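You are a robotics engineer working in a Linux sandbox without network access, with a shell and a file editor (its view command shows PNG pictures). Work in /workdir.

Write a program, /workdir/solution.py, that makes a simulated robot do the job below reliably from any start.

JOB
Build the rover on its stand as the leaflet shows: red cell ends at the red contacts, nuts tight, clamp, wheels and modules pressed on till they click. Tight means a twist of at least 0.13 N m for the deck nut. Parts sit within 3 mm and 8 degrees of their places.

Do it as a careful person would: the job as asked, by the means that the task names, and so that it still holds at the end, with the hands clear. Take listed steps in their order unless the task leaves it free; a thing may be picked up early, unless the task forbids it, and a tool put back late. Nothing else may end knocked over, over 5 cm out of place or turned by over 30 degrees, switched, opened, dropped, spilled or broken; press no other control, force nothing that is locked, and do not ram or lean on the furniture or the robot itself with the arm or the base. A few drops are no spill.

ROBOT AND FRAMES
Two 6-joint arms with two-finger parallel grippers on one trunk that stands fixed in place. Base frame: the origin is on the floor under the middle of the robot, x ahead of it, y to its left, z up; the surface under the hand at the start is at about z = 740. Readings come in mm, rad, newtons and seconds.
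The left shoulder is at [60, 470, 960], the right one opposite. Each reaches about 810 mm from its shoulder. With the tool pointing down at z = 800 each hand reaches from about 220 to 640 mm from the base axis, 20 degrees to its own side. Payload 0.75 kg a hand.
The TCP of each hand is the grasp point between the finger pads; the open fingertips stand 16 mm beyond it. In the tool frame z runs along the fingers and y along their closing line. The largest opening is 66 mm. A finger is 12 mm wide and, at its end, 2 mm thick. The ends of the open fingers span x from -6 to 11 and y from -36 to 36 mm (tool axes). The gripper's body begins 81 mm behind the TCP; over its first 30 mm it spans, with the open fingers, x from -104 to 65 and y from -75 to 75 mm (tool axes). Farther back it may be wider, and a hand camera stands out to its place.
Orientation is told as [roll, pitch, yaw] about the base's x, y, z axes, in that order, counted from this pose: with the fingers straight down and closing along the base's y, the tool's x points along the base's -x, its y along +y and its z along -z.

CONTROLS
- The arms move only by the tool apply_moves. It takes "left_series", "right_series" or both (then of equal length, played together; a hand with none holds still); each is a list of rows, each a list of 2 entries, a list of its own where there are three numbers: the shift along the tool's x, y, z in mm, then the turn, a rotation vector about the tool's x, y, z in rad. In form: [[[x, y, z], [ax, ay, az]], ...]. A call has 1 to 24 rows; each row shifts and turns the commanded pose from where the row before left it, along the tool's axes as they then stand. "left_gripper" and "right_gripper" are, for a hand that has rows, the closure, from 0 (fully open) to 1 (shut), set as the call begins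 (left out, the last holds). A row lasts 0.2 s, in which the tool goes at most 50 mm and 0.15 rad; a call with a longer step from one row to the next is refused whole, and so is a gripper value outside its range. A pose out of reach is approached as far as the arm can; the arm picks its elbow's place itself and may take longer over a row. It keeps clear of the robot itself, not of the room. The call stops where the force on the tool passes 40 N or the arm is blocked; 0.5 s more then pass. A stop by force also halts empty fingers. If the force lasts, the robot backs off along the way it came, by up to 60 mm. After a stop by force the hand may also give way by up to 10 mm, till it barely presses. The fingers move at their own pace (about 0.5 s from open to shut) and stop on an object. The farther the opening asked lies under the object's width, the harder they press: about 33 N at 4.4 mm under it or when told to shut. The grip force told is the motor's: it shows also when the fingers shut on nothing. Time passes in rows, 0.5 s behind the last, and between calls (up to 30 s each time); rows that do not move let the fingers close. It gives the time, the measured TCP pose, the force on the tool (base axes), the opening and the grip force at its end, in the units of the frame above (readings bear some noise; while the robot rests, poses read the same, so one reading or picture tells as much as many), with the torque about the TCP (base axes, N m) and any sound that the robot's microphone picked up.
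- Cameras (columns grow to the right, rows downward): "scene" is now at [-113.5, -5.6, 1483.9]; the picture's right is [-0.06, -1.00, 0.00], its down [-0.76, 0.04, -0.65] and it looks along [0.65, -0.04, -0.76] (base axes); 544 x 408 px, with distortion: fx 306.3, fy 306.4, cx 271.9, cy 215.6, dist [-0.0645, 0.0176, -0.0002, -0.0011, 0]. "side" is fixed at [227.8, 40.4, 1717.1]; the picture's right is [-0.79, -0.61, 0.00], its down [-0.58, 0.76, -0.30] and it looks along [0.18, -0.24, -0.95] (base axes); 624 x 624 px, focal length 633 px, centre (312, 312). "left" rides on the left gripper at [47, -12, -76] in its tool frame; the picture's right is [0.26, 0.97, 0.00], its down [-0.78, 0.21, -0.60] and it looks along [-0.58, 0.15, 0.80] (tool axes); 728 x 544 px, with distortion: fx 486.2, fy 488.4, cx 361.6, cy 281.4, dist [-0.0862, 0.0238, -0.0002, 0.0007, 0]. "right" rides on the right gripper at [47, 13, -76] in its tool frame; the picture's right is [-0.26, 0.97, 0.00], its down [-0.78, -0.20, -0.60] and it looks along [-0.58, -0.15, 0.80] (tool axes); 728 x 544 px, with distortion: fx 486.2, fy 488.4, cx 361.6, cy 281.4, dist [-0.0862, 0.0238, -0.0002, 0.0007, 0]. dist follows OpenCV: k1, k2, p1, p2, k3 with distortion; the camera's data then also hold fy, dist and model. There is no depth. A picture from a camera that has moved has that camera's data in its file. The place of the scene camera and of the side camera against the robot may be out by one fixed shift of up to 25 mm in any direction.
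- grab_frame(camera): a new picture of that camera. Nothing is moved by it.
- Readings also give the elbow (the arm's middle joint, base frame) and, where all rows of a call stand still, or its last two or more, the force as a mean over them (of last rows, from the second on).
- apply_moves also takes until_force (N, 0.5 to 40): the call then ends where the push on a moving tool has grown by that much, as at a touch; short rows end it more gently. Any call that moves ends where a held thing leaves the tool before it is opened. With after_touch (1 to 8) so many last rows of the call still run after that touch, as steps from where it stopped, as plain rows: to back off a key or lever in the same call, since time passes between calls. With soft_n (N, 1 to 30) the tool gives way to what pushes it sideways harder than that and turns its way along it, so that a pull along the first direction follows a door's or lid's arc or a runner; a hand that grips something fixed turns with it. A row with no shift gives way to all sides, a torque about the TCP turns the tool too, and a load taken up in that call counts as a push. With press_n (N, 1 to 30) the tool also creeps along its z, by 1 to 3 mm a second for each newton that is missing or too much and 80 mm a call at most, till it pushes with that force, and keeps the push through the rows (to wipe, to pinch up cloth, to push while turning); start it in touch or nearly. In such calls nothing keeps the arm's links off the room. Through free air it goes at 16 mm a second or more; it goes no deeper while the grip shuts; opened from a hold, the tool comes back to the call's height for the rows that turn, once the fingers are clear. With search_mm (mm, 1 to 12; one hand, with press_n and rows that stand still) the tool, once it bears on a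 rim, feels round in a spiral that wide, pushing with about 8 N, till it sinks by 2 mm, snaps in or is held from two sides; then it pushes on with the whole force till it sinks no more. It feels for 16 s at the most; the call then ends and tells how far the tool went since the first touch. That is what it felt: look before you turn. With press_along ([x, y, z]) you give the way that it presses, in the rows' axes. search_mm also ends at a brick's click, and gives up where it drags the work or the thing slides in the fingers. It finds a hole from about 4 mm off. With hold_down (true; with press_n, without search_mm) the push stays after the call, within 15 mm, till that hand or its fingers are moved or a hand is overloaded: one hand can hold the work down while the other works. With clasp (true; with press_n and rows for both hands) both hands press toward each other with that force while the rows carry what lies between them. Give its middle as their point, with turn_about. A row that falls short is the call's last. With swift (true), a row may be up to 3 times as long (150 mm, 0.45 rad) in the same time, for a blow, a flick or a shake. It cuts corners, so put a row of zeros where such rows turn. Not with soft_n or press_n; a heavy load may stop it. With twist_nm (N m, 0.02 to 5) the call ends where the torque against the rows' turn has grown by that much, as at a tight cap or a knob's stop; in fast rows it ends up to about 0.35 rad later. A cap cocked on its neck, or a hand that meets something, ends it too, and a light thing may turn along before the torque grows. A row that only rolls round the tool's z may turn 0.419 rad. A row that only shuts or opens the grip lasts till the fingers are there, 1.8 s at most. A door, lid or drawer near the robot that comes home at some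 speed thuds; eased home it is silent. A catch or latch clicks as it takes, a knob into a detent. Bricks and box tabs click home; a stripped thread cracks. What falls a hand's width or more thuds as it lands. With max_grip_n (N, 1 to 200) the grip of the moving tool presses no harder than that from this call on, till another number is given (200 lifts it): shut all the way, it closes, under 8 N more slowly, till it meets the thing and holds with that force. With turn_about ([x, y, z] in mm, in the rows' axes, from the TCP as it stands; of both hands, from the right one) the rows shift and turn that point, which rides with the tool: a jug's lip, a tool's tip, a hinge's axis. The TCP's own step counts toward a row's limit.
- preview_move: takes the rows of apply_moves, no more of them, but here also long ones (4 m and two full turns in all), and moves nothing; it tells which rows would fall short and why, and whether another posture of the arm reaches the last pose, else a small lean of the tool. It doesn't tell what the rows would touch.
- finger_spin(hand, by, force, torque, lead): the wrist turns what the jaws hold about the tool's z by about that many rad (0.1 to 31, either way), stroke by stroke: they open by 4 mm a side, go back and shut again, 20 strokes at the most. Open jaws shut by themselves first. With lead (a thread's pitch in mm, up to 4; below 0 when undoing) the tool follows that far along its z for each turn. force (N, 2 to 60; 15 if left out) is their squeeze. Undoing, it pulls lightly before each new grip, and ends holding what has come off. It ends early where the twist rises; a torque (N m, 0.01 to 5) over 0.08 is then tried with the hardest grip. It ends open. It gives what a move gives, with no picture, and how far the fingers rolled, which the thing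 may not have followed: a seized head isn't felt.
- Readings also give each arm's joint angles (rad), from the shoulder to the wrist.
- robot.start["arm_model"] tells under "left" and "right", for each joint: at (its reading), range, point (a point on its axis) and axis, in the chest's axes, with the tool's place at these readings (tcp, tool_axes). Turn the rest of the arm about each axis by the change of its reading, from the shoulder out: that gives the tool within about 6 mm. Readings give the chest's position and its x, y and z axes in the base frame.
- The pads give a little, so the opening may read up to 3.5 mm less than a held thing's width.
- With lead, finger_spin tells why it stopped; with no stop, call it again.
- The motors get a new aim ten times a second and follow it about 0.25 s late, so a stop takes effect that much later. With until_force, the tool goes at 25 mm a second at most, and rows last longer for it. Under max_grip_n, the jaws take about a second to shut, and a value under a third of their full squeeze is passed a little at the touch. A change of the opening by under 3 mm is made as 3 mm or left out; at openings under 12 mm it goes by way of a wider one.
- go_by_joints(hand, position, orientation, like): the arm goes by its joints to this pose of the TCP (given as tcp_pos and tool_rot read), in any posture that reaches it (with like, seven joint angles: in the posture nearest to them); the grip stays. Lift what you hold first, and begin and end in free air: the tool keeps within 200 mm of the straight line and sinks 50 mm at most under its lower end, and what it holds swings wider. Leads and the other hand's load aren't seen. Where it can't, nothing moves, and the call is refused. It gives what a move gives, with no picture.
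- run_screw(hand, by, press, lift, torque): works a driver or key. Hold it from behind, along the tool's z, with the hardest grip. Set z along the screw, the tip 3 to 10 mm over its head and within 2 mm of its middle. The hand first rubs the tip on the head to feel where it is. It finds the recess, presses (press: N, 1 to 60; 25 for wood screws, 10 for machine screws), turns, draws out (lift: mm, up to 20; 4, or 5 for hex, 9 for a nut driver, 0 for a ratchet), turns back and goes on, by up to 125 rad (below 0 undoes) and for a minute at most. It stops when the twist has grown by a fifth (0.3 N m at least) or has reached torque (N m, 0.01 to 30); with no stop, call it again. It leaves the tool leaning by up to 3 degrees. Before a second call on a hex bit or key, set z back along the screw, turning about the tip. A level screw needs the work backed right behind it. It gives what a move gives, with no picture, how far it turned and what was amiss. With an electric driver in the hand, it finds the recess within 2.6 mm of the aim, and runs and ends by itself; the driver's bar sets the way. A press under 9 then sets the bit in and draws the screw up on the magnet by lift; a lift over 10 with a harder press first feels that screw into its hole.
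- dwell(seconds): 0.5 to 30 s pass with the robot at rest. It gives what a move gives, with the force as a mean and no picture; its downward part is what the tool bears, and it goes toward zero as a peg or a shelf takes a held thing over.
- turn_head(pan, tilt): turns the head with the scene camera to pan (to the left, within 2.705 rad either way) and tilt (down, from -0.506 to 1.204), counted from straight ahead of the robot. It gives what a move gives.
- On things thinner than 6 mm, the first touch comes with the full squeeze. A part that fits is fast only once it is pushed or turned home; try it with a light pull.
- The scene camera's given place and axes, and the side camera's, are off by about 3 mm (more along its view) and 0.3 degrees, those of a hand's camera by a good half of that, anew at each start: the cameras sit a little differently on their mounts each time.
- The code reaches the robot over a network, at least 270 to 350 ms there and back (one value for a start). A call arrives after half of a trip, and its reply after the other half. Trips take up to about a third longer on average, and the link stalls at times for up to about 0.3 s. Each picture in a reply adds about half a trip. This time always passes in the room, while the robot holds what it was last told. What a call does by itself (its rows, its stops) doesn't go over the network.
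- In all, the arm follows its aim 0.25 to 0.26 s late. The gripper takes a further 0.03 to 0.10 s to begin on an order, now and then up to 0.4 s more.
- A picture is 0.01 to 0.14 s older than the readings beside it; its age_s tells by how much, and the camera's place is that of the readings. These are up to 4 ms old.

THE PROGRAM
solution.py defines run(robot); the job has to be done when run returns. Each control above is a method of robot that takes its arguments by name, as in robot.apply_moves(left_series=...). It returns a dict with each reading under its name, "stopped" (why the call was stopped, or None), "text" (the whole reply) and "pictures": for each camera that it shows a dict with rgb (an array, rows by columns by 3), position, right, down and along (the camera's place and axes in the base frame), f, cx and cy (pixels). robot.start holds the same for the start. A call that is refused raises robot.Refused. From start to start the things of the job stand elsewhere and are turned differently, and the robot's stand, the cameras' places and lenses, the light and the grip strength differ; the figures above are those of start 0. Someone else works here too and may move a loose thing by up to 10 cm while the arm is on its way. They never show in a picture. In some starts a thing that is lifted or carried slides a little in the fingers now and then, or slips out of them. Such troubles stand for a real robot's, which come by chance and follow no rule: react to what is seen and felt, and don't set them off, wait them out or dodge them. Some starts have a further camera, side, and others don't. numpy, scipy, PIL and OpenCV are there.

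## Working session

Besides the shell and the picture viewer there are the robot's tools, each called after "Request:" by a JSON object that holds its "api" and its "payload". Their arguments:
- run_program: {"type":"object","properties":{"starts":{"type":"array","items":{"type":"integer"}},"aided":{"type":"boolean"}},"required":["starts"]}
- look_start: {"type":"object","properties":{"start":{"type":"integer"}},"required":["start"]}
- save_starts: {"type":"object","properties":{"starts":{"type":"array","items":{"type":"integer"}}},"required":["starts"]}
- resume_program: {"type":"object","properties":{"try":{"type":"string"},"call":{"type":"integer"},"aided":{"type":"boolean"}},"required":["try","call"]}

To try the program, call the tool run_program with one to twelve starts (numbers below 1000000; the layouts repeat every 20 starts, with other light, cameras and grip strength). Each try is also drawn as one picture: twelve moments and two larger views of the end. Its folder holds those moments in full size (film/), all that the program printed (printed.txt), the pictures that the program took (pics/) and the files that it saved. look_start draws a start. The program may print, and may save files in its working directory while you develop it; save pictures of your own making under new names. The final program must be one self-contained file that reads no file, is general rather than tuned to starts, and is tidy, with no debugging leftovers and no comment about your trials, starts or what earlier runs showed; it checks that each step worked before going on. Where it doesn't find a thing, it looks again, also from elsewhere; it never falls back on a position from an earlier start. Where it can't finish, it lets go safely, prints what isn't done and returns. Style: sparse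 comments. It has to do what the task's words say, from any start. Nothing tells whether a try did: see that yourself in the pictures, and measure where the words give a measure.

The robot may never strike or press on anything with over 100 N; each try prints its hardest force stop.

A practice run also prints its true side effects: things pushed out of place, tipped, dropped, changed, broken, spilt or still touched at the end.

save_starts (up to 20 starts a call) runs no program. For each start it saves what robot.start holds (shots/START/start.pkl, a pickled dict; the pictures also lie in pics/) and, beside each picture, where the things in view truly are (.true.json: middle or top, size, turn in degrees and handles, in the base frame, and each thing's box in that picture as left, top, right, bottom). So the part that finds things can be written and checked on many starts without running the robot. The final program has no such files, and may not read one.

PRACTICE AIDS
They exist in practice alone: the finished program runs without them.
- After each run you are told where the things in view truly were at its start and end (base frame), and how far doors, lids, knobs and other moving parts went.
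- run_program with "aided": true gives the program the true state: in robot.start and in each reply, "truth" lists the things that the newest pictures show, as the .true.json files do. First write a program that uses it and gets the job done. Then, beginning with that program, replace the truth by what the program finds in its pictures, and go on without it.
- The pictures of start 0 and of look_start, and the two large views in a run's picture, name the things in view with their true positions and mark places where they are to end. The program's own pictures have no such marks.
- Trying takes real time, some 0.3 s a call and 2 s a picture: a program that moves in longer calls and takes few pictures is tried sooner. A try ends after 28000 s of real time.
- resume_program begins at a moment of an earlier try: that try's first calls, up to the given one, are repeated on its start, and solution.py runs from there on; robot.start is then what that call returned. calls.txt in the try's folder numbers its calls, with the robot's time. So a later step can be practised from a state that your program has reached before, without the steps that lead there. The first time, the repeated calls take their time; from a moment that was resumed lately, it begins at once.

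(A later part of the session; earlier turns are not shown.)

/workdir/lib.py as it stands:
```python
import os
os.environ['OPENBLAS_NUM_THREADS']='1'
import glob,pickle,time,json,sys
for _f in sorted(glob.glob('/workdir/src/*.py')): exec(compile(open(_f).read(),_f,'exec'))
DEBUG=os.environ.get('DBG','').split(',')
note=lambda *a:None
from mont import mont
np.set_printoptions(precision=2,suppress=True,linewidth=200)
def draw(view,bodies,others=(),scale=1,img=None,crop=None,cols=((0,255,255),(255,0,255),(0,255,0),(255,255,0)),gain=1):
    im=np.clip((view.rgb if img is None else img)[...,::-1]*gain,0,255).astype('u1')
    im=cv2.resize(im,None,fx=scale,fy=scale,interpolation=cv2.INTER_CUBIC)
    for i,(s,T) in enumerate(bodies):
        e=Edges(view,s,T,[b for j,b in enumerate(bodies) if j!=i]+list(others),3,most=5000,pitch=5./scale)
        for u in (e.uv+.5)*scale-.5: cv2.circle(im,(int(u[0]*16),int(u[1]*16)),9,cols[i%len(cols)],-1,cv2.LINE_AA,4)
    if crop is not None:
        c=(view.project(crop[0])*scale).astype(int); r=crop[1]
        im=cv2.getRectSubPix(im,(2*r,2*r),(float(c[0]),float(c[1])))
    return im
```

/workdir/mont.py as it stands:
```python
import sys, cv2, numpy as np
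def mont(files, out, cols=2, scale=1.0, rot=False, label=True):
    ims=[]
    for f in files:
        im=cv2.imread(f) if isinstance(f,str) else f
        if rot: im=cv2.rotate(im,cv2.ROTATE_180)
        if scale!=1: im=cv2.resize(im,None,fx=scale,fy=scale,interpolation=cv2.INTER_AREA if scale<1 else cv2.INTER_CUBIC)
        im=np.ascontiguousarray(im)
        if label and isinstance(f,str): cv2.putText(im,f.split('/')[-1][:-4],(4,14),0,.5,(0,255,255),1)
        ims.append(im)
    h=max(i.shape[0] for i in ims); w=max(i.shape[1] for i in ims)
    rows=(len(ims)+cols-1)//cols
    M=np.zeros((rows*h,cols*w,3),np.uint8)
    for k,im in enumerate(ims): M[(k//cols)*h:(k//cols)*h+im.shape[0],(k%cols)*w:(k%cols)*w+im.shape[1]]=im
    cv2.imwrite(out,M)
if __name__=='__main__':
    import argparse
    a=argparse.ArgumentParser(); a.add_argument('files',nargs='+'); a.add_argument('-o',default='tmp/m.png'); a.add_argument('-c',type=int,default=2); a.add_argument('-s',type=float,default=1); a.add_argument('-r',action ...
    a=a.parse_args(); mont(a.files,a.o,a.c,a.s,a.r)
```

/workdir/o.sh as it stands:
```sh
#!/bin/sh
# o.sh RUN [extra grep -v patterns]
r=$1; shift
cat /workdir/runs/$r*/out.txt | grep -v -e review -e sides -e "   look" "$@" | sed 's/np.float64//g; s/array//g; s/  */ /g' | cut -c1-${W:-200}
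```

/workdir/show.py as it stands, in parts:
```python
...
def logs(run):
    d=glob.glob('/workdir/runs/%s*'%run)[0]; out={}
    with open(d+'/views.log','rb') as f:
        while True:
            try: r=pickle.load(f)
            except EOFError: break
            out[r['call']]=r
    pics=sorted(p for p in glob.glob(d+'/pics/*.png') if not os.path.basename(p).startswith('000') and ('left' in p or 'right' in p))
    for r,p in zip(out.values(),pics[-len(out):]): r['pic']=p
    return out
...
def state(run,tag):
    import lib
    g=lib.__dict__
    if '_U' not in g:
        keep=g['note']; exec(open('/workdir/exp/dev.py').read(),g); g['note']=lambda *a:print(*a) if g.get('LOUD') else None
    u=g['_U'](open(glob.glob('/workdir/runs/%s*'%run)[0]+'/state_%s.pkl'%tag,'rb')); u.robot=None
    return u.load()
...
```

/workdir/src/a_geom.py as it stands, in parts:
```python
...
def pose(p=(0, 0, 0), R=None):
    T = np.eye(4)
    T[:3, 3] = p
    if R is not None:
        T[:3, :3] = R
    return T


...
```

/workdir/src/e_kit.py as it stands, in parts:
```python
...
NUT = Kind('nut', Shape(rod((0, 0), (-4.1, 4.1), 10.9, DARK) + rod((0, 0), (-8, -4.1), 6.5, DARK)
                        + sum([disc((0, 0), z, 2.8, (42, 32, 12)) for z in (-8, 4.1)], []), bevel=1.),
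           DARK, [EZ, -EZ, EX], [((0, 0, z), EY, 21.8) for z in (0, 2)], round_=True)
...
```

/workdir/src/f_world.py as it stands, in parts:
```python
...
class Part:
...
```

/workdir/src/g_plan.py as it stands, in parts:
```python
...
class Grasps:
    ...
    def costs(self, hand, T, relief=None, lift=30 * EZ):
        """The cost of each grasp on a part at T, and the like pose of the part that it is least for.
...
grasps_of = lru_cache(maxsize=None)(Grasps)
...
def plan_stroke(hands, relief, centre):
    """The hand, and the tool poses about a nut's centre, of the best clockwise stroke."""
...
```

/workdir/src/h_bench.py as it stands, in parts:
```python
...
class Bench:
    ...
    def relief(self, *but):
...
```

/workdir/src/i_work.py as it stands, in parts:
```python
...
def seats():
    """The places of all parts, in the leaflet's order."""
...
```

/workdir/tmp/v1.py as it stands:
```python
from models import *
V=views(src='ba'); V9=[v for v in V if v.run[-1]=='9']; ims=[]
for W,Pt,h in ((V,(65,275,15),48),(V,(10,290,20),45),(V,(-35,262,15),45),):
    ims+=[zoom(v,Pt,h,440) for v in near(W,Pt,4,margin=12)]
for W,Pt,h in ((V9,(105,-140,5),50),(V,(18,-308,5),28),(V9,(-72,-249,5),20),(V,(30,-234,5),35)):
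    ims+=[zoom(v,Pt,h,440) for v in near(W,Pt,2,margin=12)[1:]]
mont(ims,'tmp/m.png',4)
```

Request:
{"api": "run_program", "payload": {"starts": [0,1,2,3,5,13], "aided": true}}

```text
start 0: the program ran to its end; ended at 2754 s after 1387 calls; force stops 0; side effects: none; picture: runs/026_start0/film.png
truly, at the start (base frame, mm): gear motor middle [446.0, 9.0, 759.0], turned 167.0 degrees; rover cell middle [526.0, 10.0, 757.0], turned 9.0 degrees; gear motor middle [446.0, -289.0, 759.0], turned 13.0 degrees; rover cell middle [566.0, 10.0, 757.0], turned -171.0 degrees; deck spacer middle [555.0, -401.0, 765.0], turned 28.0 degrees; deck spacer middle [407.0, -462.0, 765.0], turned -79.0 degrees; deck spacer middle [306.0, -341.0, 746.0], turned -88.0 degrees; deck spacer middle [378.0, -413.0, 765.0], turned 166.0 degrees; rover deck middle [483.0, 135.0, 772.0], turned -90.0 degrees; rover wheel middle [372.0, 2.0, 774.0], turned 77.0 degrees; rover wheel middle [372.0, -282.0, 774.0], turned 104.0 degrees; motor clamp middle [570.0, -232.0, 753.0], turned 98.0 degrees; deck nut middle [412.0, -350.0, 754.0], turned -90.0 degrees; deck nut middle [412.0, -400.0, 754.0], turned -90.0 degrees; deck nut middle [364.0, -350.0, 754.0], turned -90.0 degrees; deck nut middle [337.0, -467.0, 754.0], turned -151.0 degrees
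truly, at the end (base frame, mm): gear motor middle [491.0, -90.0, 783.0], turned 90.0 degrees; rover cell middle [441.0, -139.0, 781.0], turned 179.0 degrees; gear motor middle [490.0, -189.0, 783.0], turned 90.0 degrees; rover cell middle [405.0, -138.0, 781.0], turned -1.0 degrees; deck spacer middle [536.0, -173.0, 789.0], turned 41.0 degrees; deck spacer middle [390.0, -94.0, 789.0], turned -95.0 degrees; deck spacer middle [536.0, -106.0, 789.0], turned -144.0 degrees; deck spacer middle [389.0, -182.0, 789.0], turned 41.0 degrees; rover deck middle [462.0, -139.0, 818.0], turned -91.0 degrees; rover wheel middle [507.0, -74.0, 783.0], turned 177.0 degrees; rover wheel middle [506.0, -205.0, 783.0], turned 119.0 degrees; motor clamp middle [506.0, -139.0, 799.0], turned -91.0 degrees; deck nut middle [535.0, -174.0, 815.0], turned 173.0 degrees; deck nut middle [389.0, -182.0, 815.0], turned -5.0 degrees; deck nut middle [536.0, -106.0, 815.0], turned 163.0 degrees; deck nut middle [390.0, -94.0, 815.0], turned -127.0 degrees
spacer: no room round the spacer
range sensor: no room round the range sensor

start 1: the program ran to its end; ended at 2911 s after 1444 calls; force stops 0; side effects: none; picture: runs/026_start1/film.png
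truly, at the start (base frame, mm): gear motor middle [396.0, 109.0, 759.0], turned 167.0 degrees; rover cell middle [476.0, 110.0, 757.0], turned 10.0 degrees; gear motor middle [396.0, -189.0, 759.0], turned 13.0 degrees; rover cell middle [516.0, 110.0, 757.0], turned -170.0 degrees; deck spacer middle [502.0, -296.0, 765.0], turned -16.0 degrees; deck spacer middle [313.0, -373.0, 765.0], turned -1.0 degrees; deck spacer middle [452.0, -282.0, 765.0], turned 70.0 degrees; deck spacer middle [406.0, -442.0, 757.0], turned -56.0 degrees; rover deck middle [433.0, 235.0, 772.0], turned -90.0 degrees; rover wheel middle [322.0, 102.0, 774.0], turned 75.0 degrees; rover wheel middle [322.0, -182.0, 774.0], turned 106.0 degrees; motor clamp middle [493.0, -167.0, 753.0], turned 75.0 degrees; deck nut middle [362.0, -250.0, 754.0], turned -90.0 degrees; deck nut middle [350.0, -398.0, 750.0], turned -33.0 degrees; deck nut middle [314.0, -250.0, 754.0], turned -90.0 degrees; deck nut middle [314.0, -300.0, 754.0], turned -90.0 degrees
truly, at the end (base frame, mm): gear motor middle [439.0, 10.0, 783.0], turned 90.0 degrees; rover cell middle [390.0, -39.0, 781.0], turned 180.0 degrees; gear motor middle [438.0, -89.0, 783.0], turned 89.0 degrees; rover cell middle [354.0, -38.0, 781.0], turned 0.0 degrees; deck spacer middle [484.0, -5.0, 789.0], turned -95.0 degrees; deck spacer middle [337.0, -82.0, 789.0], turned 98.0 degrees; deck spacer middle [484.0, -73.0, 789.0], turned -28.0 degrees; deck spacer middle [338.0, 5.0, 789.0], turned -159.0 degrees; rover deck middle [410.0, -40.0, 818.0], turned -90.0 degrees; rover wheel middle [455.0, 26.0, 783.0], turned 97.0 degrees; rover wheel middle [454.0, -105.0, 783.0], turned 88.0 degrees; motor clamp middle [455.0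, -40.0, 799.0], turned 90.0 degrees; deck nut middle [484.0, -74.0, 815.0], turned 138.0 degrees; deck nut middle [338.0, 5.0, 815.0], turned 128.0 degrees; deck nut middle [484.0, -6.0, 815.0], turned 158.0 degrees; deck nut middle [338.0, -83.0, 815.0], turned -177.0 degrees

start 2: the program ran to its end; ended at 4622 s after 2188 calls; force stops 0; side effects: none; picture: runs/026_start2/film.png
truly, at the start (base frame, mm): gear motor middle [496.0, 59.0, 759.0], turned 167.0 degrees; rover cell middle [576.0, 60.0, 757.0], turned 3.0 degrees; gear motor middle [496.0, -239.0, 759.0], turned 13.0 degrees; rover cell middle [616.0, 60.0, 757.0], turned -177.0 degrees; deck spacer middle [628.0, -350.0, 765.0], turned -63.0 degrees; deck spacer middle [380.0, -396.0, 765.0], turned 78.0 degrees; deck spacer middle [378.0, -354.0, 765.0], turned -105.0 degrees; deck spacer middle [428.0, -395.0, 765.0], turned 165.0 degrees; rover deck middle [533.0, 185.0, 772.0], turned -90.0 degrees; rover wheel middle [422.0, 52.0, 774.0], turned 84.0 degrees; rover wheel middle [422.0, -232.0, 774.0], turned 96.0 degrees; motor clamp middle [597.0, -195.0, 753.0], turned 178.0 degrees; deck nut middle [548.0, -308.0, 754.0], turned 12.0 degrees; deck nut middle [467.0, -374.0, 754.0], turned 101.0 degrees; deck nut middle [414.0, -300.0, 754.0], turned -90.0 degrees; deck nut middle [414.0, -350.0, 754.0], turned -90.0 degrees
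truly, at the end (base frame, mm): gear motor middle [540.0, -41.0, 783.0], turned 90.0 degrees; rover cell middle [490.0, -90.0, 781.0], turned 179.0 degrees; gear motor middle [538.0, -140.0, 783.0], turned 89.0 degrees; rover cell middle [454.0, -89.0, 781.0], turned -1.0 degrees; deck spacer middle [584.0, -125.0, 789.0], turned -53.0 degrees; deck spacer middle [439.0, -45.0, 789.0], turned -139.0 degrees; deck spacer middle [584.0, -57.0, 789.0], turned -156.0 degrees; deck spacer middle [438.0, -133.0, 789.0], turned -79.0 degrees; rover deck middle [511.0, -90.0, 818.0], turned -91.0 degrees; rover wheel middle [556.0, -25.0, 783.0], turned 177.0 degrees; rover wheel middle [554.0, -156.0, 783.0], turned 112.0 degrees; motor clamp middle [555.0, -91.0, 799.0], turned -91.0 degrees; deck nut middle [584.0, -125.0, 815.0], turned -43.0 degrees; deck nut middle [439.0, -45.0, 815.0], turned 85.0 degrees; deck nut middle [584.0, -57.0, 815.0], turned 112.0 degrees; deck nut middle [438.0, -133.0, 815.0], turned 136.0 degrees
cell: the cell had moved
range sensor: the range sensor had moved
range sensor: no range sensor is to be seen
range sensor: no range sensor is to be seen
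range sensor: no range sensor is to be seen
range sensor: no range sensor is to be seen
range sensor: the range sensor had moved
range sensor: the range sensor had moved
range sensor: the range sensor had moved
range sensor: the range sensor had moved
range sensor: the range sensor had moved
range sensor: the range sensor had moved

start 3: the program ran to its end; ended at 353 s after 219 calls; force stops 0; side effects: none; picture: runs/026_start3/film.png
truly, at the start (base frame, mm): gear motor middle [396.0, 209.0, 759.0], turned 167.0 degrees; rover cell middle [476.0, 210.0, 757.0], turned 9.0 degrees; gear motor middle [396.0, -89.0, 759.0], turned 13.0 degrees; rover cell middle [516.0, 210.0, 757.0], turned -171.0 degrees; deck spacer middle [523.0, -176.0, 765.0], turned -88.0 degrees; deck spacer middle [374.0, -288.0, 765.0], turned -16.0 degrees; deck spacer middle [420.0, -155.0, 765.0], turned -90.0 degrees; deck spacer middle [398.0, -322.0, 757.0], turned -61.0 degrees; rover deck middle [433.0, 335.0, 772.0], turned -90.0 degrees; rover wheel middle [322.0, 202.0, 774.0], turned 73.0 degrees; rover wheel middle [322.0, -82.0, 774.0], turned 109.0 degrees; motor clamp middle [541.0, 17.0, 753.0], turned 85.0 degrees; deck nut middle [362.0, -150.0, 754.0], turned -90.0 degrees; deck nut middle [392.0, -221.0, 754.0], turned -97.0 degrees; deck nut middle [314.0, -150.0, 754.0], turned -90.0 degrees; deck nut middle [314.0, -200.0, 754.0], turned -90.0 degrees
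truly, at the end (base frame, mm): gear motor middle [438.0, 109.0, 783.0], turned 168.0 degrees; rover cell middle [476.0, 210.0, 757.0], turned 7.0 degrees; gear motor middle [439.0, 11.0, 783.0], turned 12.0 degrees; rover cell middle [516.0, 210.0, 757.0], turned -173.0 degrees; deck spacer middle [523.0, -176.0, 765.0], turned -88.0 degrees; deck spacer middle [374.0, -288.0, 765.0], turned -16.0 degrees; deck spacer middle [420.0, -155.0, 765.0], turned -90.0 degrees; deck spacer middle [398.0, -322.0, 757.0], turned -61.0 degrees; rover deck middle [433.0, 335.0, 772.0], turned -90.0 degrees; rover wheel middle [322.0, 202.0, 774.0], turned 69.0 degrees; rover wheel middle [322.0, -82.0, 774.0], turned 113.0 degrees; motor clamp middle [541.0, 17.0, 753.0], turned 85.0 degrees; deck nut middle [362.0, -150.0, 754.0], turned -90.0 degrees; deck nut middle [392.0, -221.0, 754.0], turned -97.0 degrees; deck nut middle [314.0, -150.0, 754.0], turned -90.0 degrees; deck nut middle [314.0, -200.0, 754.0], turned -90.0 degrees
clamp: no grasp reaches the clamp
clamp: no grasp reaches the clamp
clamp: no grasp reaches the clamp
clamp: no grasp reaches the clamp
clamp: no grasp reaches the clamp
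clamp: no grasp reaches the clamp
clamp: no grasp reaches the clamp
clamp: no grasp reaches the clamp
clamp: no grasp reaches the clamp
clamp: no grasp reaches the clamp
clamp: no grasp reaches the clamp
clamp: no grasp reaches the clamp

start 5: the program ran to its end; ended at 3007 s after 1413 calls; force stops 0; side effects: none; picture: runs/026_start5/film.png
truly, at the start (base frame, mm): gear motor middle [446.0, 109.0, 759.0], turned 167.0 degrees; rover cell middle [526.0, 110.0, 757.0], turned 24.0 degrees; gear motor middle [446.0, -189.0, 759.0], turned 12.0 degrees; rover cell middle [566.0, 110.0, 757.0], turned -156.0 degrees; deck spacer middle [349.0, -282.0, 765.0], turned 175.0 degrees; deck spacer middle [471.0, -382.0, 765.0], turned -39.0 degrees; deck spacer middle [408.0, -284.0, 765.0], turned 150.0 degrees; deck spacer middle [355.0, -419.0, 757.0], turned 131.0 degrees; rover deck middle [483.0, 235.0, 772.0], turned -90.0 degrees; rover wheel middle [372.0, 102.0, 774.0], turned 84.0 degrees; rover wheel middle [372.0, -182.0, 774.0], turned 97.0 degrees; motor clamp middle [560.0, -205.0, 753.0], turned -90.0 degrees; deck nut middle [465.0, -272.0, 754.0], turned -178.0 degrees; deck nut middle [450.0, -333.0, 754.0], turned 65.0 degrees; deck nut middle [364.0, -250.0, 754.0], turned -90.0 degrees; deck nut middle [342.0, -368.0, 754.0], turned 21.0 degrees
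truly, at the end (base frame, mm): gear motor middle [489.0, 9.0, 783.0], turned 90.0 degrees; rover cell middle [439.0, -39.0, 781.0], turned 179.0 degrees; gear motor middle [487.0, -90.0, 783.0], turned 89.0 degrees; rover cell middle [403.0, -39.0, 781.0], turned -1.0 degrees; deck spacer middle [533.0, -6.0, 789.0], turned 99.0 degrees; deck spacer middle [387.0, -83.0, 789.0], turned 51.0 degrees; deck spacer middle [533.0, -75.0, 789.0], turned -101.0 degrees; deck spacer middle [387.0, 5.0, 789.0], turned 12.0 degrees; rover deck middle [460.0, -40.0, 818.0], turned -91.0 degrees; rover wheel middle [505.0, 25.0, 783.0], turned 174.0 degrees; rover wheel middle [503.0, -106.0, 783.0], turned 99.0 degrees; motor clamp middle [504.0, -41.0, 799.0], turned -91.0 degrees; deck nut middle [533.0, -75.0, 815.0], turned 41.0 degrees; deck nut middle [387.0, -83.0, 815.0], turned 0.0 degrees; deck nut middle [533.0, -7.0, 815.0], turned 126.0 degrees; deck nut middle [388.0, 5.0, 815.0], turned 109.0 degrees
nut: the nut was not seen from there

start 13: the program ran to its end; ended at 167 s after 81 calls; force stops 0; side effects: none; picture: runs/026_start13/film.png
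truly, at the start (base frame, mm): gear motor middle [496.0, 109.0, 759.0], turned 167.0 degrees; rover cell middle [576.0, 110.0, 757.0], turned 19.0 degrees; gear motor middle [496.0, -189.0, 759.0], turned 12.0 degrees; rover cell middle [616.0, 110.0, 757.0], turned -161.0 degrees; deck spacer middle [576.0, -223.0, 765.0], turned 46.0 degrees; deck spacer middle [557.0, -449.0, 757.0], turned 92.0 degrees; deck spacer middle [471.0, -284.0, 765.0], turned 30.0 degrees; deck spacer middle [402.0, -334.0, 765.0], turned 174.0 degrees; rover deck middle [533.0, 235.0, 772.0], turned -90.0 degrees; rover wheel middle [422.0, 102.0, 774.0], turned 81.0 degrees; rover wheel middle [422.0, -182.0, 774.0], turned 100.0 degrees; motor clamp middle [610.0, -205.0, 753.0], turned -90.0 degrees; deck nut middle [462.0, -250.0, 754.0], turned -90.0 degrees; deck nut middle [506.0, -360.0, 754.0], turned -37.0 degrees; deck nut middle [389.0, -234.0, 754.0], turned -89.0 degrees; deck nut middle [386.0, -369.0, 754.0], turned -159.0 degrees
truly, at the end (base frame, mm): gear motor middle [496.0, 109.0, 759.0], turned 167.0 degrees; rover cell middle [576.0, 110.0, 757.0], turned 19.0 degrees; gear motor middle [540.0, -89.0, 783.0], turned 22.0 degrees; rover cell middle [616.0, 110.0, 757.0], turned -161.0 degrees; deck spacer middle [576.0, -223.0, 765.0], turned 46.0 degrees; deck spacer middle [557.0, -449.0, 757.0], turned 92.0 degrees; deck spacer middle [471.0, -284.0, 765.0], turned 30.0 degrees; deck spacer middle [402.0, -334.0, 765.0], turned 174.0 degrees; rover deck middle [533.0, 235.0, 772.0], turned -90.0 degrees; rover wheel middle [422.0, 102.0, 774.0], turned 79.0 degrees; rover wheel middle [422.0, -182.0, 774.0], turned 103.0 degrees; motor clamp middle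 [610.0, -205.0, 753.0], turned -90.0 degrees; deck nut middle [462.0, -250.0, 754.0], turned -90.0 degrees; deck nut middle [506.0, -360.0, 754.0], turned -36.0 degrees; deck nut middle [389.0, -234.0, 754.0], turned -89.0 degrees; deck nut middle [386.0, -369.0, 754.0], turned -159.0 degrees
motor: no grasp reaches the motor's place
motor: no grasp reaches the motor's place
motor: no grasp reaches the motor's place
motor: no grasp reaches the motor's place
motor: no grasp reaches the motor's place
motor: no grasp reaches the motor's place
motor: no grasp reaches the motor's place
motor: no grasp reaches the motor's place
motor: no grasp reaches the motor's place
motor: no grasp reaches the motor's place
motor: no grasp reaches the motor's place
motor: no grasp reaches the motor's place
```

```bash
cd /workdir; awk '{if($4>m)m=$4}END{print "max used",m}' tmp/mem.log; sed -n '1p;6p;12p;30p;60p' tmp/mem.log; for s in 0 1 2 3 5 13; do echo "--- $s"; grep -e "== saved" runs/026_start$s/out.txt | awk '{printf "%s:%s/%s/%s ", $4,$6,$8,$10}'; echo; grep -e TROUBLE -e missing -e awkward -e ">>.*stopped" -e pop -e thud runs/026_start$s/out.txt | uniq -f1 | cut -c1-150 | head -8; done
```

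```text
max used 1650
19:47:15 Mem: 3984 335 3426 13 448 3649 0.02 0.07 0.03 2/127 5458
19:48:55 Mem: 3984 1545 2205 13 458 2438 3.59 1.08 0.38 9/150 5538
19:50:55 Mem: 3984 1412 1758 13 1047 2572 1.51 1.25 0.54 2/149 5586
19:56:55 Mem: 3984 1173 2097 13 951 2810 0.48 0.71 0.52 2/143 5704
20:06:55 Mem: 3984 1229 2582 13 409 2755 0.06 0.14 0.30 4/143 5888
--- 0
s:35/90/27 0:146/183/37 1:215/233/42 2:253/267/45 3:299/314/49 4:341/354/54 5:374/379/57 6:428/420/63 7:465/449/66 8:571/552/95 9:604/580/97 10:634/603/99 11:668/642/105 12:810/861/110 13:939/1092/114 14:1054/1279/118 15:1164/1459/122 16:1228/1521/131 17:1267/1570/136 18:1302/1602/140 19:1385/1694/167 
 35 missing []
515 TROUBLE no room round the spacer
1261   >> apply_moves None ['heard: pop']
1353 TROUBLE no room round the range sensor
--- 1
s:63/107/27 0:113/146/32 1:156/181/36 2:208/234/39 3:253/278/44 4:292/315/49 5:333/345/51 6:374/376/54 7:409/404/56 8:448/441/58 9:480/465/60 10:510/490/62 11:543/527/68 12:701/813/73 13:813/1066/77 14:917/1256/81 15:1036/1467/85 16:1074/1511/91 17:1107/1545/96 18:1164/1604/105 
 63 missing []
--- 2
s:37/93/27 0:72/127/32 1:131/175/40 2:168/214/44 3:204/247/48 4:245/286/52 5:318/351/61 6:377/399/66 7:422/437/69 8:454/468/71 9:487/498/74 10:522/528/76 11:556/566/82 12:777/922/87 13:902/1188/91 14:1013/1366/94 15:1132/1565/99 16:1192/1626/109 17:1225/1664/114 18:1261/1695/117 
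 37 missing []
281 TROUBLE the cell had moved
1382 TROUBLE the range sensor had moved
1463 TROUBLE no range sensor is to be seen
1832 TROUBLE the range sensor had moved
--- 3
s:60/105/26 0:98/133/31 1:217/230/41 
 60 missing []
217 TROUBLE no grasp reaches the clamp
--- 5
s:37/90/25 0:71/121/29 1:104/146/33 2:138/180/36 3:176/215/41 4:215/250/45 5:248/276/47 6:284/306/50 7:317/335/53 8:358/370/55 9:389/394/57 10:418/414/59 11:452/442/65 12:592/727/70 13:870/1212/76 14:1018/1422/80 15:1167/1664/84 16:1222/1721/93 17:1258/1764/98 18:1345/1839/110 19:1411/1915/121 
 37 missing []
1137 TROUBLE the nut was not seen from there
1295 awkward [0.] [3.1]
--- 13
s:45/101/31 0:79/132/35 
 45 missing []
 79 TROUBLE no grasp reaches the motor's place
```

View /workdir/runs/026_start0/film.png

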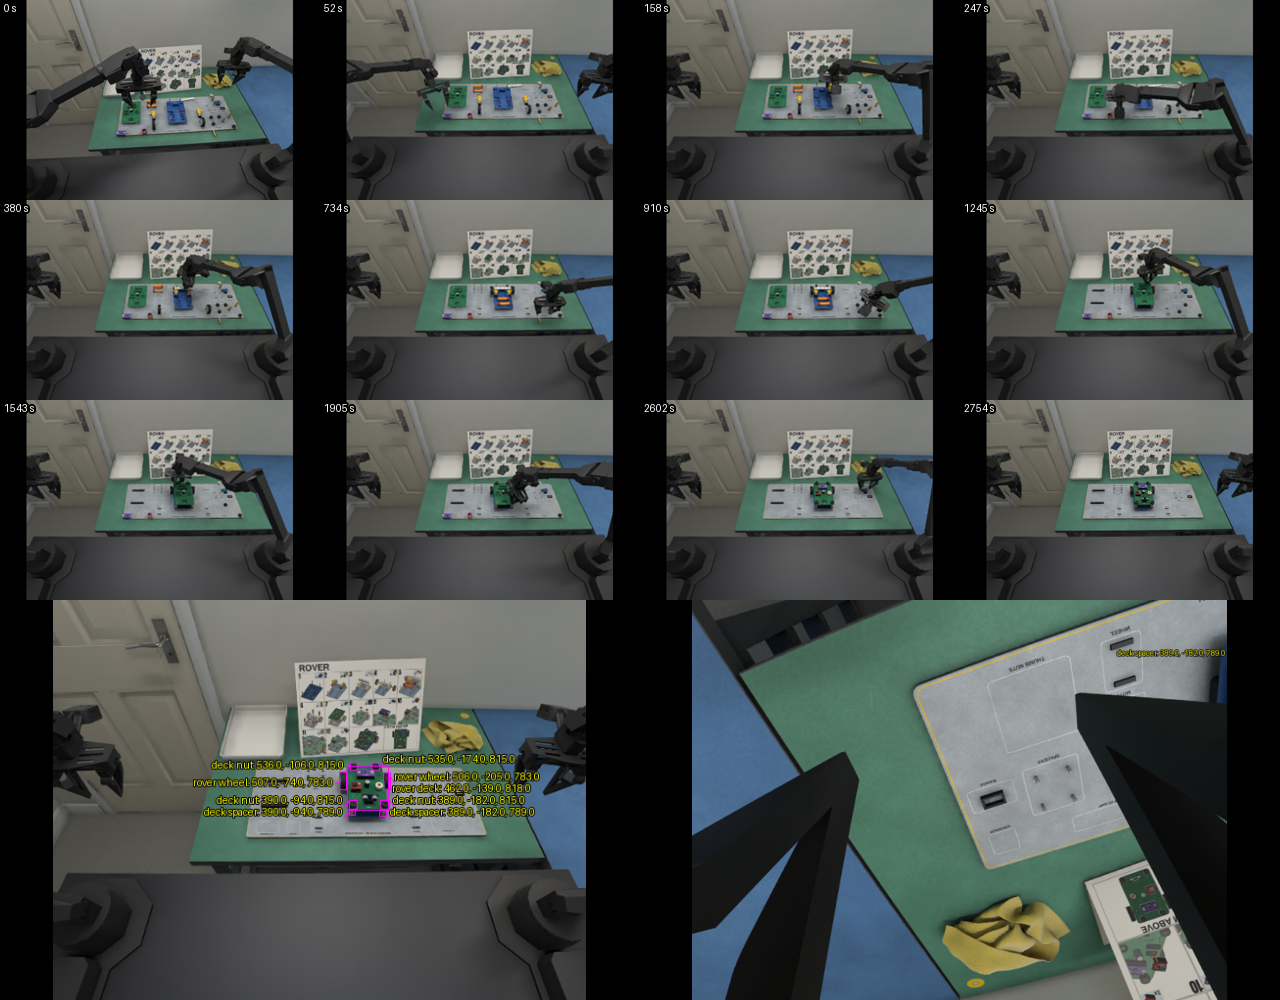

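```bash
cd /workdir; W=160 ./o.sh 026_start0 | awk '$1>=1228 && $1<=1268'; echo; W=200 ./o.sh 026_start1 | tail -22
```

```text
1228 inspect (364, (0.62), ([ 0.08, 0.02, 0.02, 0.24, -0.87, 0.38])) (362, (0.62), ([ 0.09, 0.02, 0.01, 0.03, -0.66, 0.27]))
1228 DONE controller
1228 == saved 16 call 1228 real 1521 cpu 131
1228 plan driver right True ((2.043206884093448), 0) [ 0.17 0.04 -0.98] [ 0. 0.17 -0.99] [-8.71 33.41 73.86] [ 0. -5.51 8.73]
1239 at grasp [-0.06 0.46 -1.05 -0.01 -0. -0. ] [1.2 3.2 1.1]
1240 width 25.1 26
1244 load 169 0.52 0.54 [-0.56 0.49 -0.44 -0.49 -0.44 0.09] [-0.51 0.52 -0.61 -1.91 -2.08 0.14]
1246 to 10.9 0 7.84 [3.05 2.55 0. ] [ 4.5 3.9 -1.7]
1247 load 167 0.53 0.54 [-0.58 0.48 -0.41 -0.59 -0.1 0.51] [-0.55 0.49 -0.54 -2.03 -1.73 1.37]
1248 to 8.4 0 7.29 [2.13 1.5 0. ] [ 4.4 4.2 -0.8]
1249 to 6.1 0 5.98 [1.31 0.85 0. ] [ 5.7 4.4 -0.6]
1250 to 3.9 0 5.23 [1.27 0.68 0. ] [ 5.7 4. -1.1]
1251 to 1.4 0 4.37 [1.35 0.91 0. ] [2.9 2. 2.3]
1252 to 2.9 0.0 4.09 [1.13 0.7 0. ] [ 4.9 3.6 -1.2]
1253 to 2.6 0.7 2.10 [-0.58 -0.73 0. ] [ 4.6 4.4 -1. ]
1254 to 0.6 1.4 2.33 [ 0.36 -0.19 0. ] [-0.6 -0.1 0.6]
1255 to 0.8 2.1 0.97 [0.75 0.11 0. ] [-10.6 -11.2 10.2]
1256 to -0.3 0.0 1.20 [0.54 0.04 0. ] [2. 2.5 0.7]
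1257 to -0.3 4.6 1.17 [ 0.49 -0.14 0. ] [2.3 2. 1.6]
1258 to -0.3 9.1 1.06 [ 0.42 -0.21 0. ] [2.3 3.7 8.1]
1259 to -0.3 13.7 1.00 [ 0.56 -0.42 0. ] [ 0.4 1.1 11.3]
1260 >> apply_moves None ['heard: snap']
1260 to -0.3 18.3 0.08 [ 0.74 -0.27 0. ] [-9.3 -9.2 25.2]
1261 >> apply_moves None ['heard: pop']
1262 load 167 0.54 0.55 [-0.62 0.49 -0.35 -0.44 2.57 0.57] [-0.59 0.51 -0.43 -1.61 4.56 1.76]
1262 seated True ((0.7122460862171494), ([0.29, 0.33, 0. ]))
1267 inspect (234, (0.53), ([-0.01, -0.08, 0.55, 1.14, 3.81, 10.81])) (230, (0.67), ([ 0.16, 0.09, 2.03, 4.79, 4.05, 16.57]))
1267 DONE driver
1267 == saved 17 call 1267 real 1570 cpu 136
1267 plan sounder right True ((0.9333928745416047), 0) [ 0.04 0.17 -0.98] [-0.04 0.16 -0.99] [ -9.59 -33.36 72.08] [ 5.51 0. 12.23]

 69 to 10.3 0.7 9.95 [ 0.72 -0.3 0. ] [ 0.9 -0.2 1.1]
 70 to 6.9 0.0 7.26 [-0.14 -0.4 0. ] [-1.3 -2.1 0. ]
 71 to 4.3 0.0 4.17 [ 0.33 -0.72 0. ] [-2.3 -1.1 1.9]
 72 to 1.2 0.0 -0.46 [-0.06 -1.15 0. ] [-2.7 -3. 0.7]
 74 load 95 0.56 0.59 [-0.29 0.12 -0.01 0.43 1.97 -1.16] [-0.57 0.11 0.4 0.26 29.62 -1.91]
 74 seated False ((1.4098395481642783), ([ 0.43, -0.22, 0. ]))
 79 inspect (135, (0.61), ([ 0.06, 0.18, 0.06, 0.58, -3.13, 2.4 ])) (175, (0.57), ([ 0.15, 0.02, 0.08, -19.51, -26.84, -3.46]))
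 79 DONE motor
 79 == saved 0 call 79 real 132 cpu 35
 79 TROUBLE no grasp reaches the motor's place
 79 TROUBLE no grasp reaches the motor's place
 79 TROUBLE no grasp reaches the motor's place
 79 TROUBLE no grasp reaches the motor's place
 79 TROUBLE no grasp reaches the motor's place
 79 TROUBLE no grasp reaches the motor's place
 79 TROUBLE no grasp reaches the motor's place
 79 TROUBLE no grasp reaches the motor's place
 79 TROUBLE no grasp reaches the motor's place
 79 TROUBLE no grasp reaches the motor's place
 79 TROUBLE no grasp reaches the motor's place
 79 TROUBLE no grasp reaches the motor's place
 79 GAVE UP the motor could not be fitted
```

```bash
cd /workdir; sed -i 's|^cat /workdir/runs/$r\*/out.txt|d=/workdir/runs/$r; [ -d $d ] \|\| d=$(ls -d $d* \| head -1)\ncat $d/out.txt|' o.sh; sed -i "s|glob.glob('/workdir/runs/%s\*'%run)\[0\]|sorted(glob.glob('/workdir/runs/%s*'%run))[0]|g" show.py
cat > tmp/reach.py <<'E'
from show import *
def world(origin, run='026_start13'):
    w,S,_=state(run,'s')
    for h in w.hands:
        h.base=pose([-origin[0],-origin[1],-748]); h.errors[[1,3,4,5]]=0
    w.parts=[]; return w
def table(w, only=None):
    S=seats(); w.parts=[]; out=[]
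    for i,s in enumerate(S):
        goal=w.goal(s); c=''
        if only is None or i in only:
            rel=w.relief(); G=grasps_of(s.kind)
            c=min((G.costs(h,goal,rel,s.way*(s.entry+24))[0]+G.cost).min() for h in w.hands); c='%.1f'%c
        s.proud=0; s.part=Part(s.kind,w.goal(s)); s.part.seat=s
        if s.kind is NUT and c:
            try: c+='/%d'%(len(plan_stroke(w.hands,w.relief(),s.part.T[:3,3])[1])-1)
            except Trouble: c+='/0'
        w.parts.append(s.part)
        if c: out.append(c)
    return out
if __name__=='__main__':
    print('          motR  motL clamp  whR   whL  cell  cell  sp    sp    sp    sp   deck  nut   nut   nut   nut   ctrl  drv   snd   rng')
    for o in [(460,-140),(410,60),(460,-40),(460,10),(460,60),(510,-90),(510,-40),(560,10),(515,10),(560,55),(560,110),(560,160)]:
        print('%-10s'%str(o),' '.join('%-5s'%c for c in table(world(o))))
E
./py tmp/reach.py
```

```text
          motR  motL clamp  whR   whL  cell  cell  sp    sp    sp    sp   deck  nut   nut   nut   nut   ctrl  drv   snd   rng
(460, -140) 1.1   1.1   1.0   0.1   1.5   0.6   0.4   0.2   0.2   0.1   0.1   0.1   0.1/52 0.1/22 0.1/51 0.1/51 0.2   0.9   0.8   0.1  
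(410, 60)  1.6   1.1   1.0   0.3   0.1   0.6   0.4   0.4   0.2   0.1   0.1   0.1   0.2/20 0.1/51 0.1/51 0.1/51 0.2   0.9   0.8   0.1  
(460, -40) 1.2   2.7   1.4   0.1   0.4   0.6   0.4   0.5   1.6   0.1   0.1   0.1   0.2/21 0.3/16 0.1/51 0.1/51 0.4   1.1   0.8   0.1  
(460, 10)  2.1   1.9   1.6   0.3   0.2   0.6   0.5   1.3   1.1   0.1   0.1   0.1   0.3/16 0.2/19 0.1/51 0.1/51 0.5   1.1   1.0   0.1  
(460, 60)  2.2   1.1   1.3   0.5   0.1   0.6   0.4   1.1   0.3   0.1   0.1   0.1   0.2/16 0.1/24 0.1/51 0.1/51 0.3   1.0   1.0   0.1  
(510, -90) 1.3   2.3   1.6   0.2   1.6   0.6   0.4   0.6   1.5   0.1   0.1   0.1   0.2/20 0.3/14 0.1/51 0.1/51 0.4   1.1   0.8   0.1  
(510, -40) 2.0   inf   2.8   0.4   0.9   0.8   0.6   1.3   inf   0.1   0.1   0.2   0.3/15 0.6/11 0.1/51 0.1/22 0.6   1.1   1.0   0.1  
(560, 10)  inf   inf   inf   1.5   1.3   3.3   2.1   inf   inf   0.2   0.1   0.3   1.2/6 1.0/9 0.2/19 0.1/22 4.1   1.1   1.5   0.4  
(515, 10)  3.3   2.4   4.0   0.8   0.7   1.0   0.9   3.6   2.5   0.1   0.1   0.2   0.6/11 0.4/12 0.1/51 0.1/51 1.4   1.1   1.2   0.2  
(560, 55)  inf   2.4   inf   2.0   0.8   1.3   1.0   inf   3.0   0.2   0.1   0.3   2.0/6 0.6/11 0.2/19 0.1/51 1.1   1.1   1.5   0.2  
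(560, 110) 3.5   2.0   3.8   6.7   0.8   0.8   0.5   3.9   1.3   0.1   0.1   0.2   0.7/12 0.3/15 0.1/26 0.1/51 0.4   1.1   1.2   0.1  
(560, 160) 2.1   1.4   2.4   inf   0.5   0.6   0.4   1.3   0.9   0.1   0.1   0.1   0.3/14 0.2/18 0.1/51 0.1/52 0.4   1.1   1.0   0.1  
```

```bash
cd /workdir; ls runs/*/views.pkl; cat lib.py | head -60; cat exp/v1.py; head -24 runs/026_start13/out.txt | cut -c1-90
```

```text
runs/014_start0/views.pkl
runs/014_start10/views.pkl
runs/015_start21/views.pkl
runs/015_start26/views.pkl
runs/015_start31/views.pkl
runs/015_start37/views.pkl
runs/015_start38/views.pkl
runs/015_start39/views.pkl
import os
os.environ['OPENBLAS_NUM_THREADS']='1'
import glob,pickle,time,json,sys
for _f in sorted(glob.glob('/workdir/src/*.py')): exec(compile(open(_f).read(),_f,'exec'))
DEBUG=os.environ.get('DBG','').split(',')
note=lambda *a:None
from mont import mont
np.set_printoptions(precision=2,suppress=True,linewidth=200)
def draw(view,bodies,others=(),scale=1,img=None,crop=None,cols=((0,255,255),(255,0,255),(0,255,0),(255,255,0)),gain=1):
    im=np.clip((view.rgb if img is None else img)[...,::-1]*gain,0,255).astype('u1')
    im=cv2.resize(im,None,fx=scale,fy=scale,interpolation=cv2.INTER_CUBIC)
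    for i,(s,T) in enumerate(bodies):
        e=Edges(view,s,T,[b for j,b in enumerate(bodies) if j!=i]+list(others),3,most=5000,pitch=5./scale)
        for u in (e.uv+.5)*scale-.5: cv2.circle(im,(int(u[0]*16),int(u[1]*16)),9,cols[i%len(cols)],-1,cv2.LINE_AA,4)
    if crop is not None:
        c=(view.project(crop[0])*scale).astype(int); r=crop[1]
        im=cv2.getRectSubPix(im,(2*r,2*r),(float(c[0]),float(c[1])))
    return im


import os, pickle, time
def run(robot):
    t=time.time(); out=open('out.txt','w'); np.set_printoptions(precision=2,suppress=True,linewidth=200)
    b=Bench(Rig(robot)); look=b.look; V=[]
    def logged(hand,first=False):
        v=look(hand,first); print(hand.arm.name,v.sure,v.fit.count,round(v.fit.share,2),v.T[:3,3],v.T[:3,2],round(time.time()-t),file=out,flush=True); del v.fit; V.append(v.__dict__); return v
    b.look=logged
    try:
        b.begin(); views=b.scan(1.5,[],20)
    finally:
        pickle.dump((V,[(h.base,h.errors,h.told_mount,h.cov) for h in b.hands]),open('views.pkl','wb'))
 45 deck 0.55 [ 21.82 275.53  14.3 ] [ 0. -0.  1.]
 45 motor 0.73 [   1.01 -140.14   10.88] [0. 0. 1.]
 45 motor 0.71 [  0.89 140.21  10.84] [ 0.  0. -1.]
 45 cell 1.04 [105.17 150.21   8.93] [ 1.  0. -0.]
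 45 cell 1.03 [ 65.12 150.34   9.01] [ 1. -0.  0.]
 45 controller 0.98 [-151.67  332.52   11.15] [ 0.11 -0.16  0.98]
 45 driver 0.90 [-134.05  194.32   13.57] [0. 0. 1.]
 45 wheel 0.75 [-89.1  142.26  25.7 ] [ 1.   -0.01 -0.  ]
 45 wheel 0.70 [ -89.   -142.08   25.87] [1. 0. 0.]
 45 range sensor 0.52 [ -23.56 -439.3     3.58] [ 1.   -0.   -0.01]
 45 clamp 1.03 [  99.3  -165.29    5.03] [0.03 0.   1.  ]
 45 sounder 0.75 [  94.81 -371.46    2.98] [ 1. -0.  0.]
 45 spacer 1.12 [-108.93 -294.28   17.04] [-0. -0.  1.]
 45 spacer 1.03 [  65.17 -183.27   16.95] [0. 0. 1.]
 45 spacer 0.92 [ -39.97 -244.31   16.97] [-0. -0.  1.]
 45 spacer 0.51 [  45.92 -409.86    9.05] [-0. -0.  1.]
 45 nut 0.73 [  -4.9  -320.84    8.01] [-0.  0.  1.]
 45 nut 0.63 [-122.11 -194.24    9.12] [ 0.04 -0.01  1.  ]
 45 nut 0.62 [ -49.12 -210.11    8.1 ] [ 0. -0.  1.]
 45 nut 0.56 [-124.99 -329.39    9.28] [-0.02 -0.01  1.  ]
 45 missing []
 45 == saved s call 45 real 101 cpu 31
 45 plan motor right True (np.float64(2.1981368272561217), 0) [ 0.5  -0.   -0.87] [ 0.5  -
 48     look 632 0.84 490 0.58 [-0.04  0.02  0.    0.   -0.    0.89]
```

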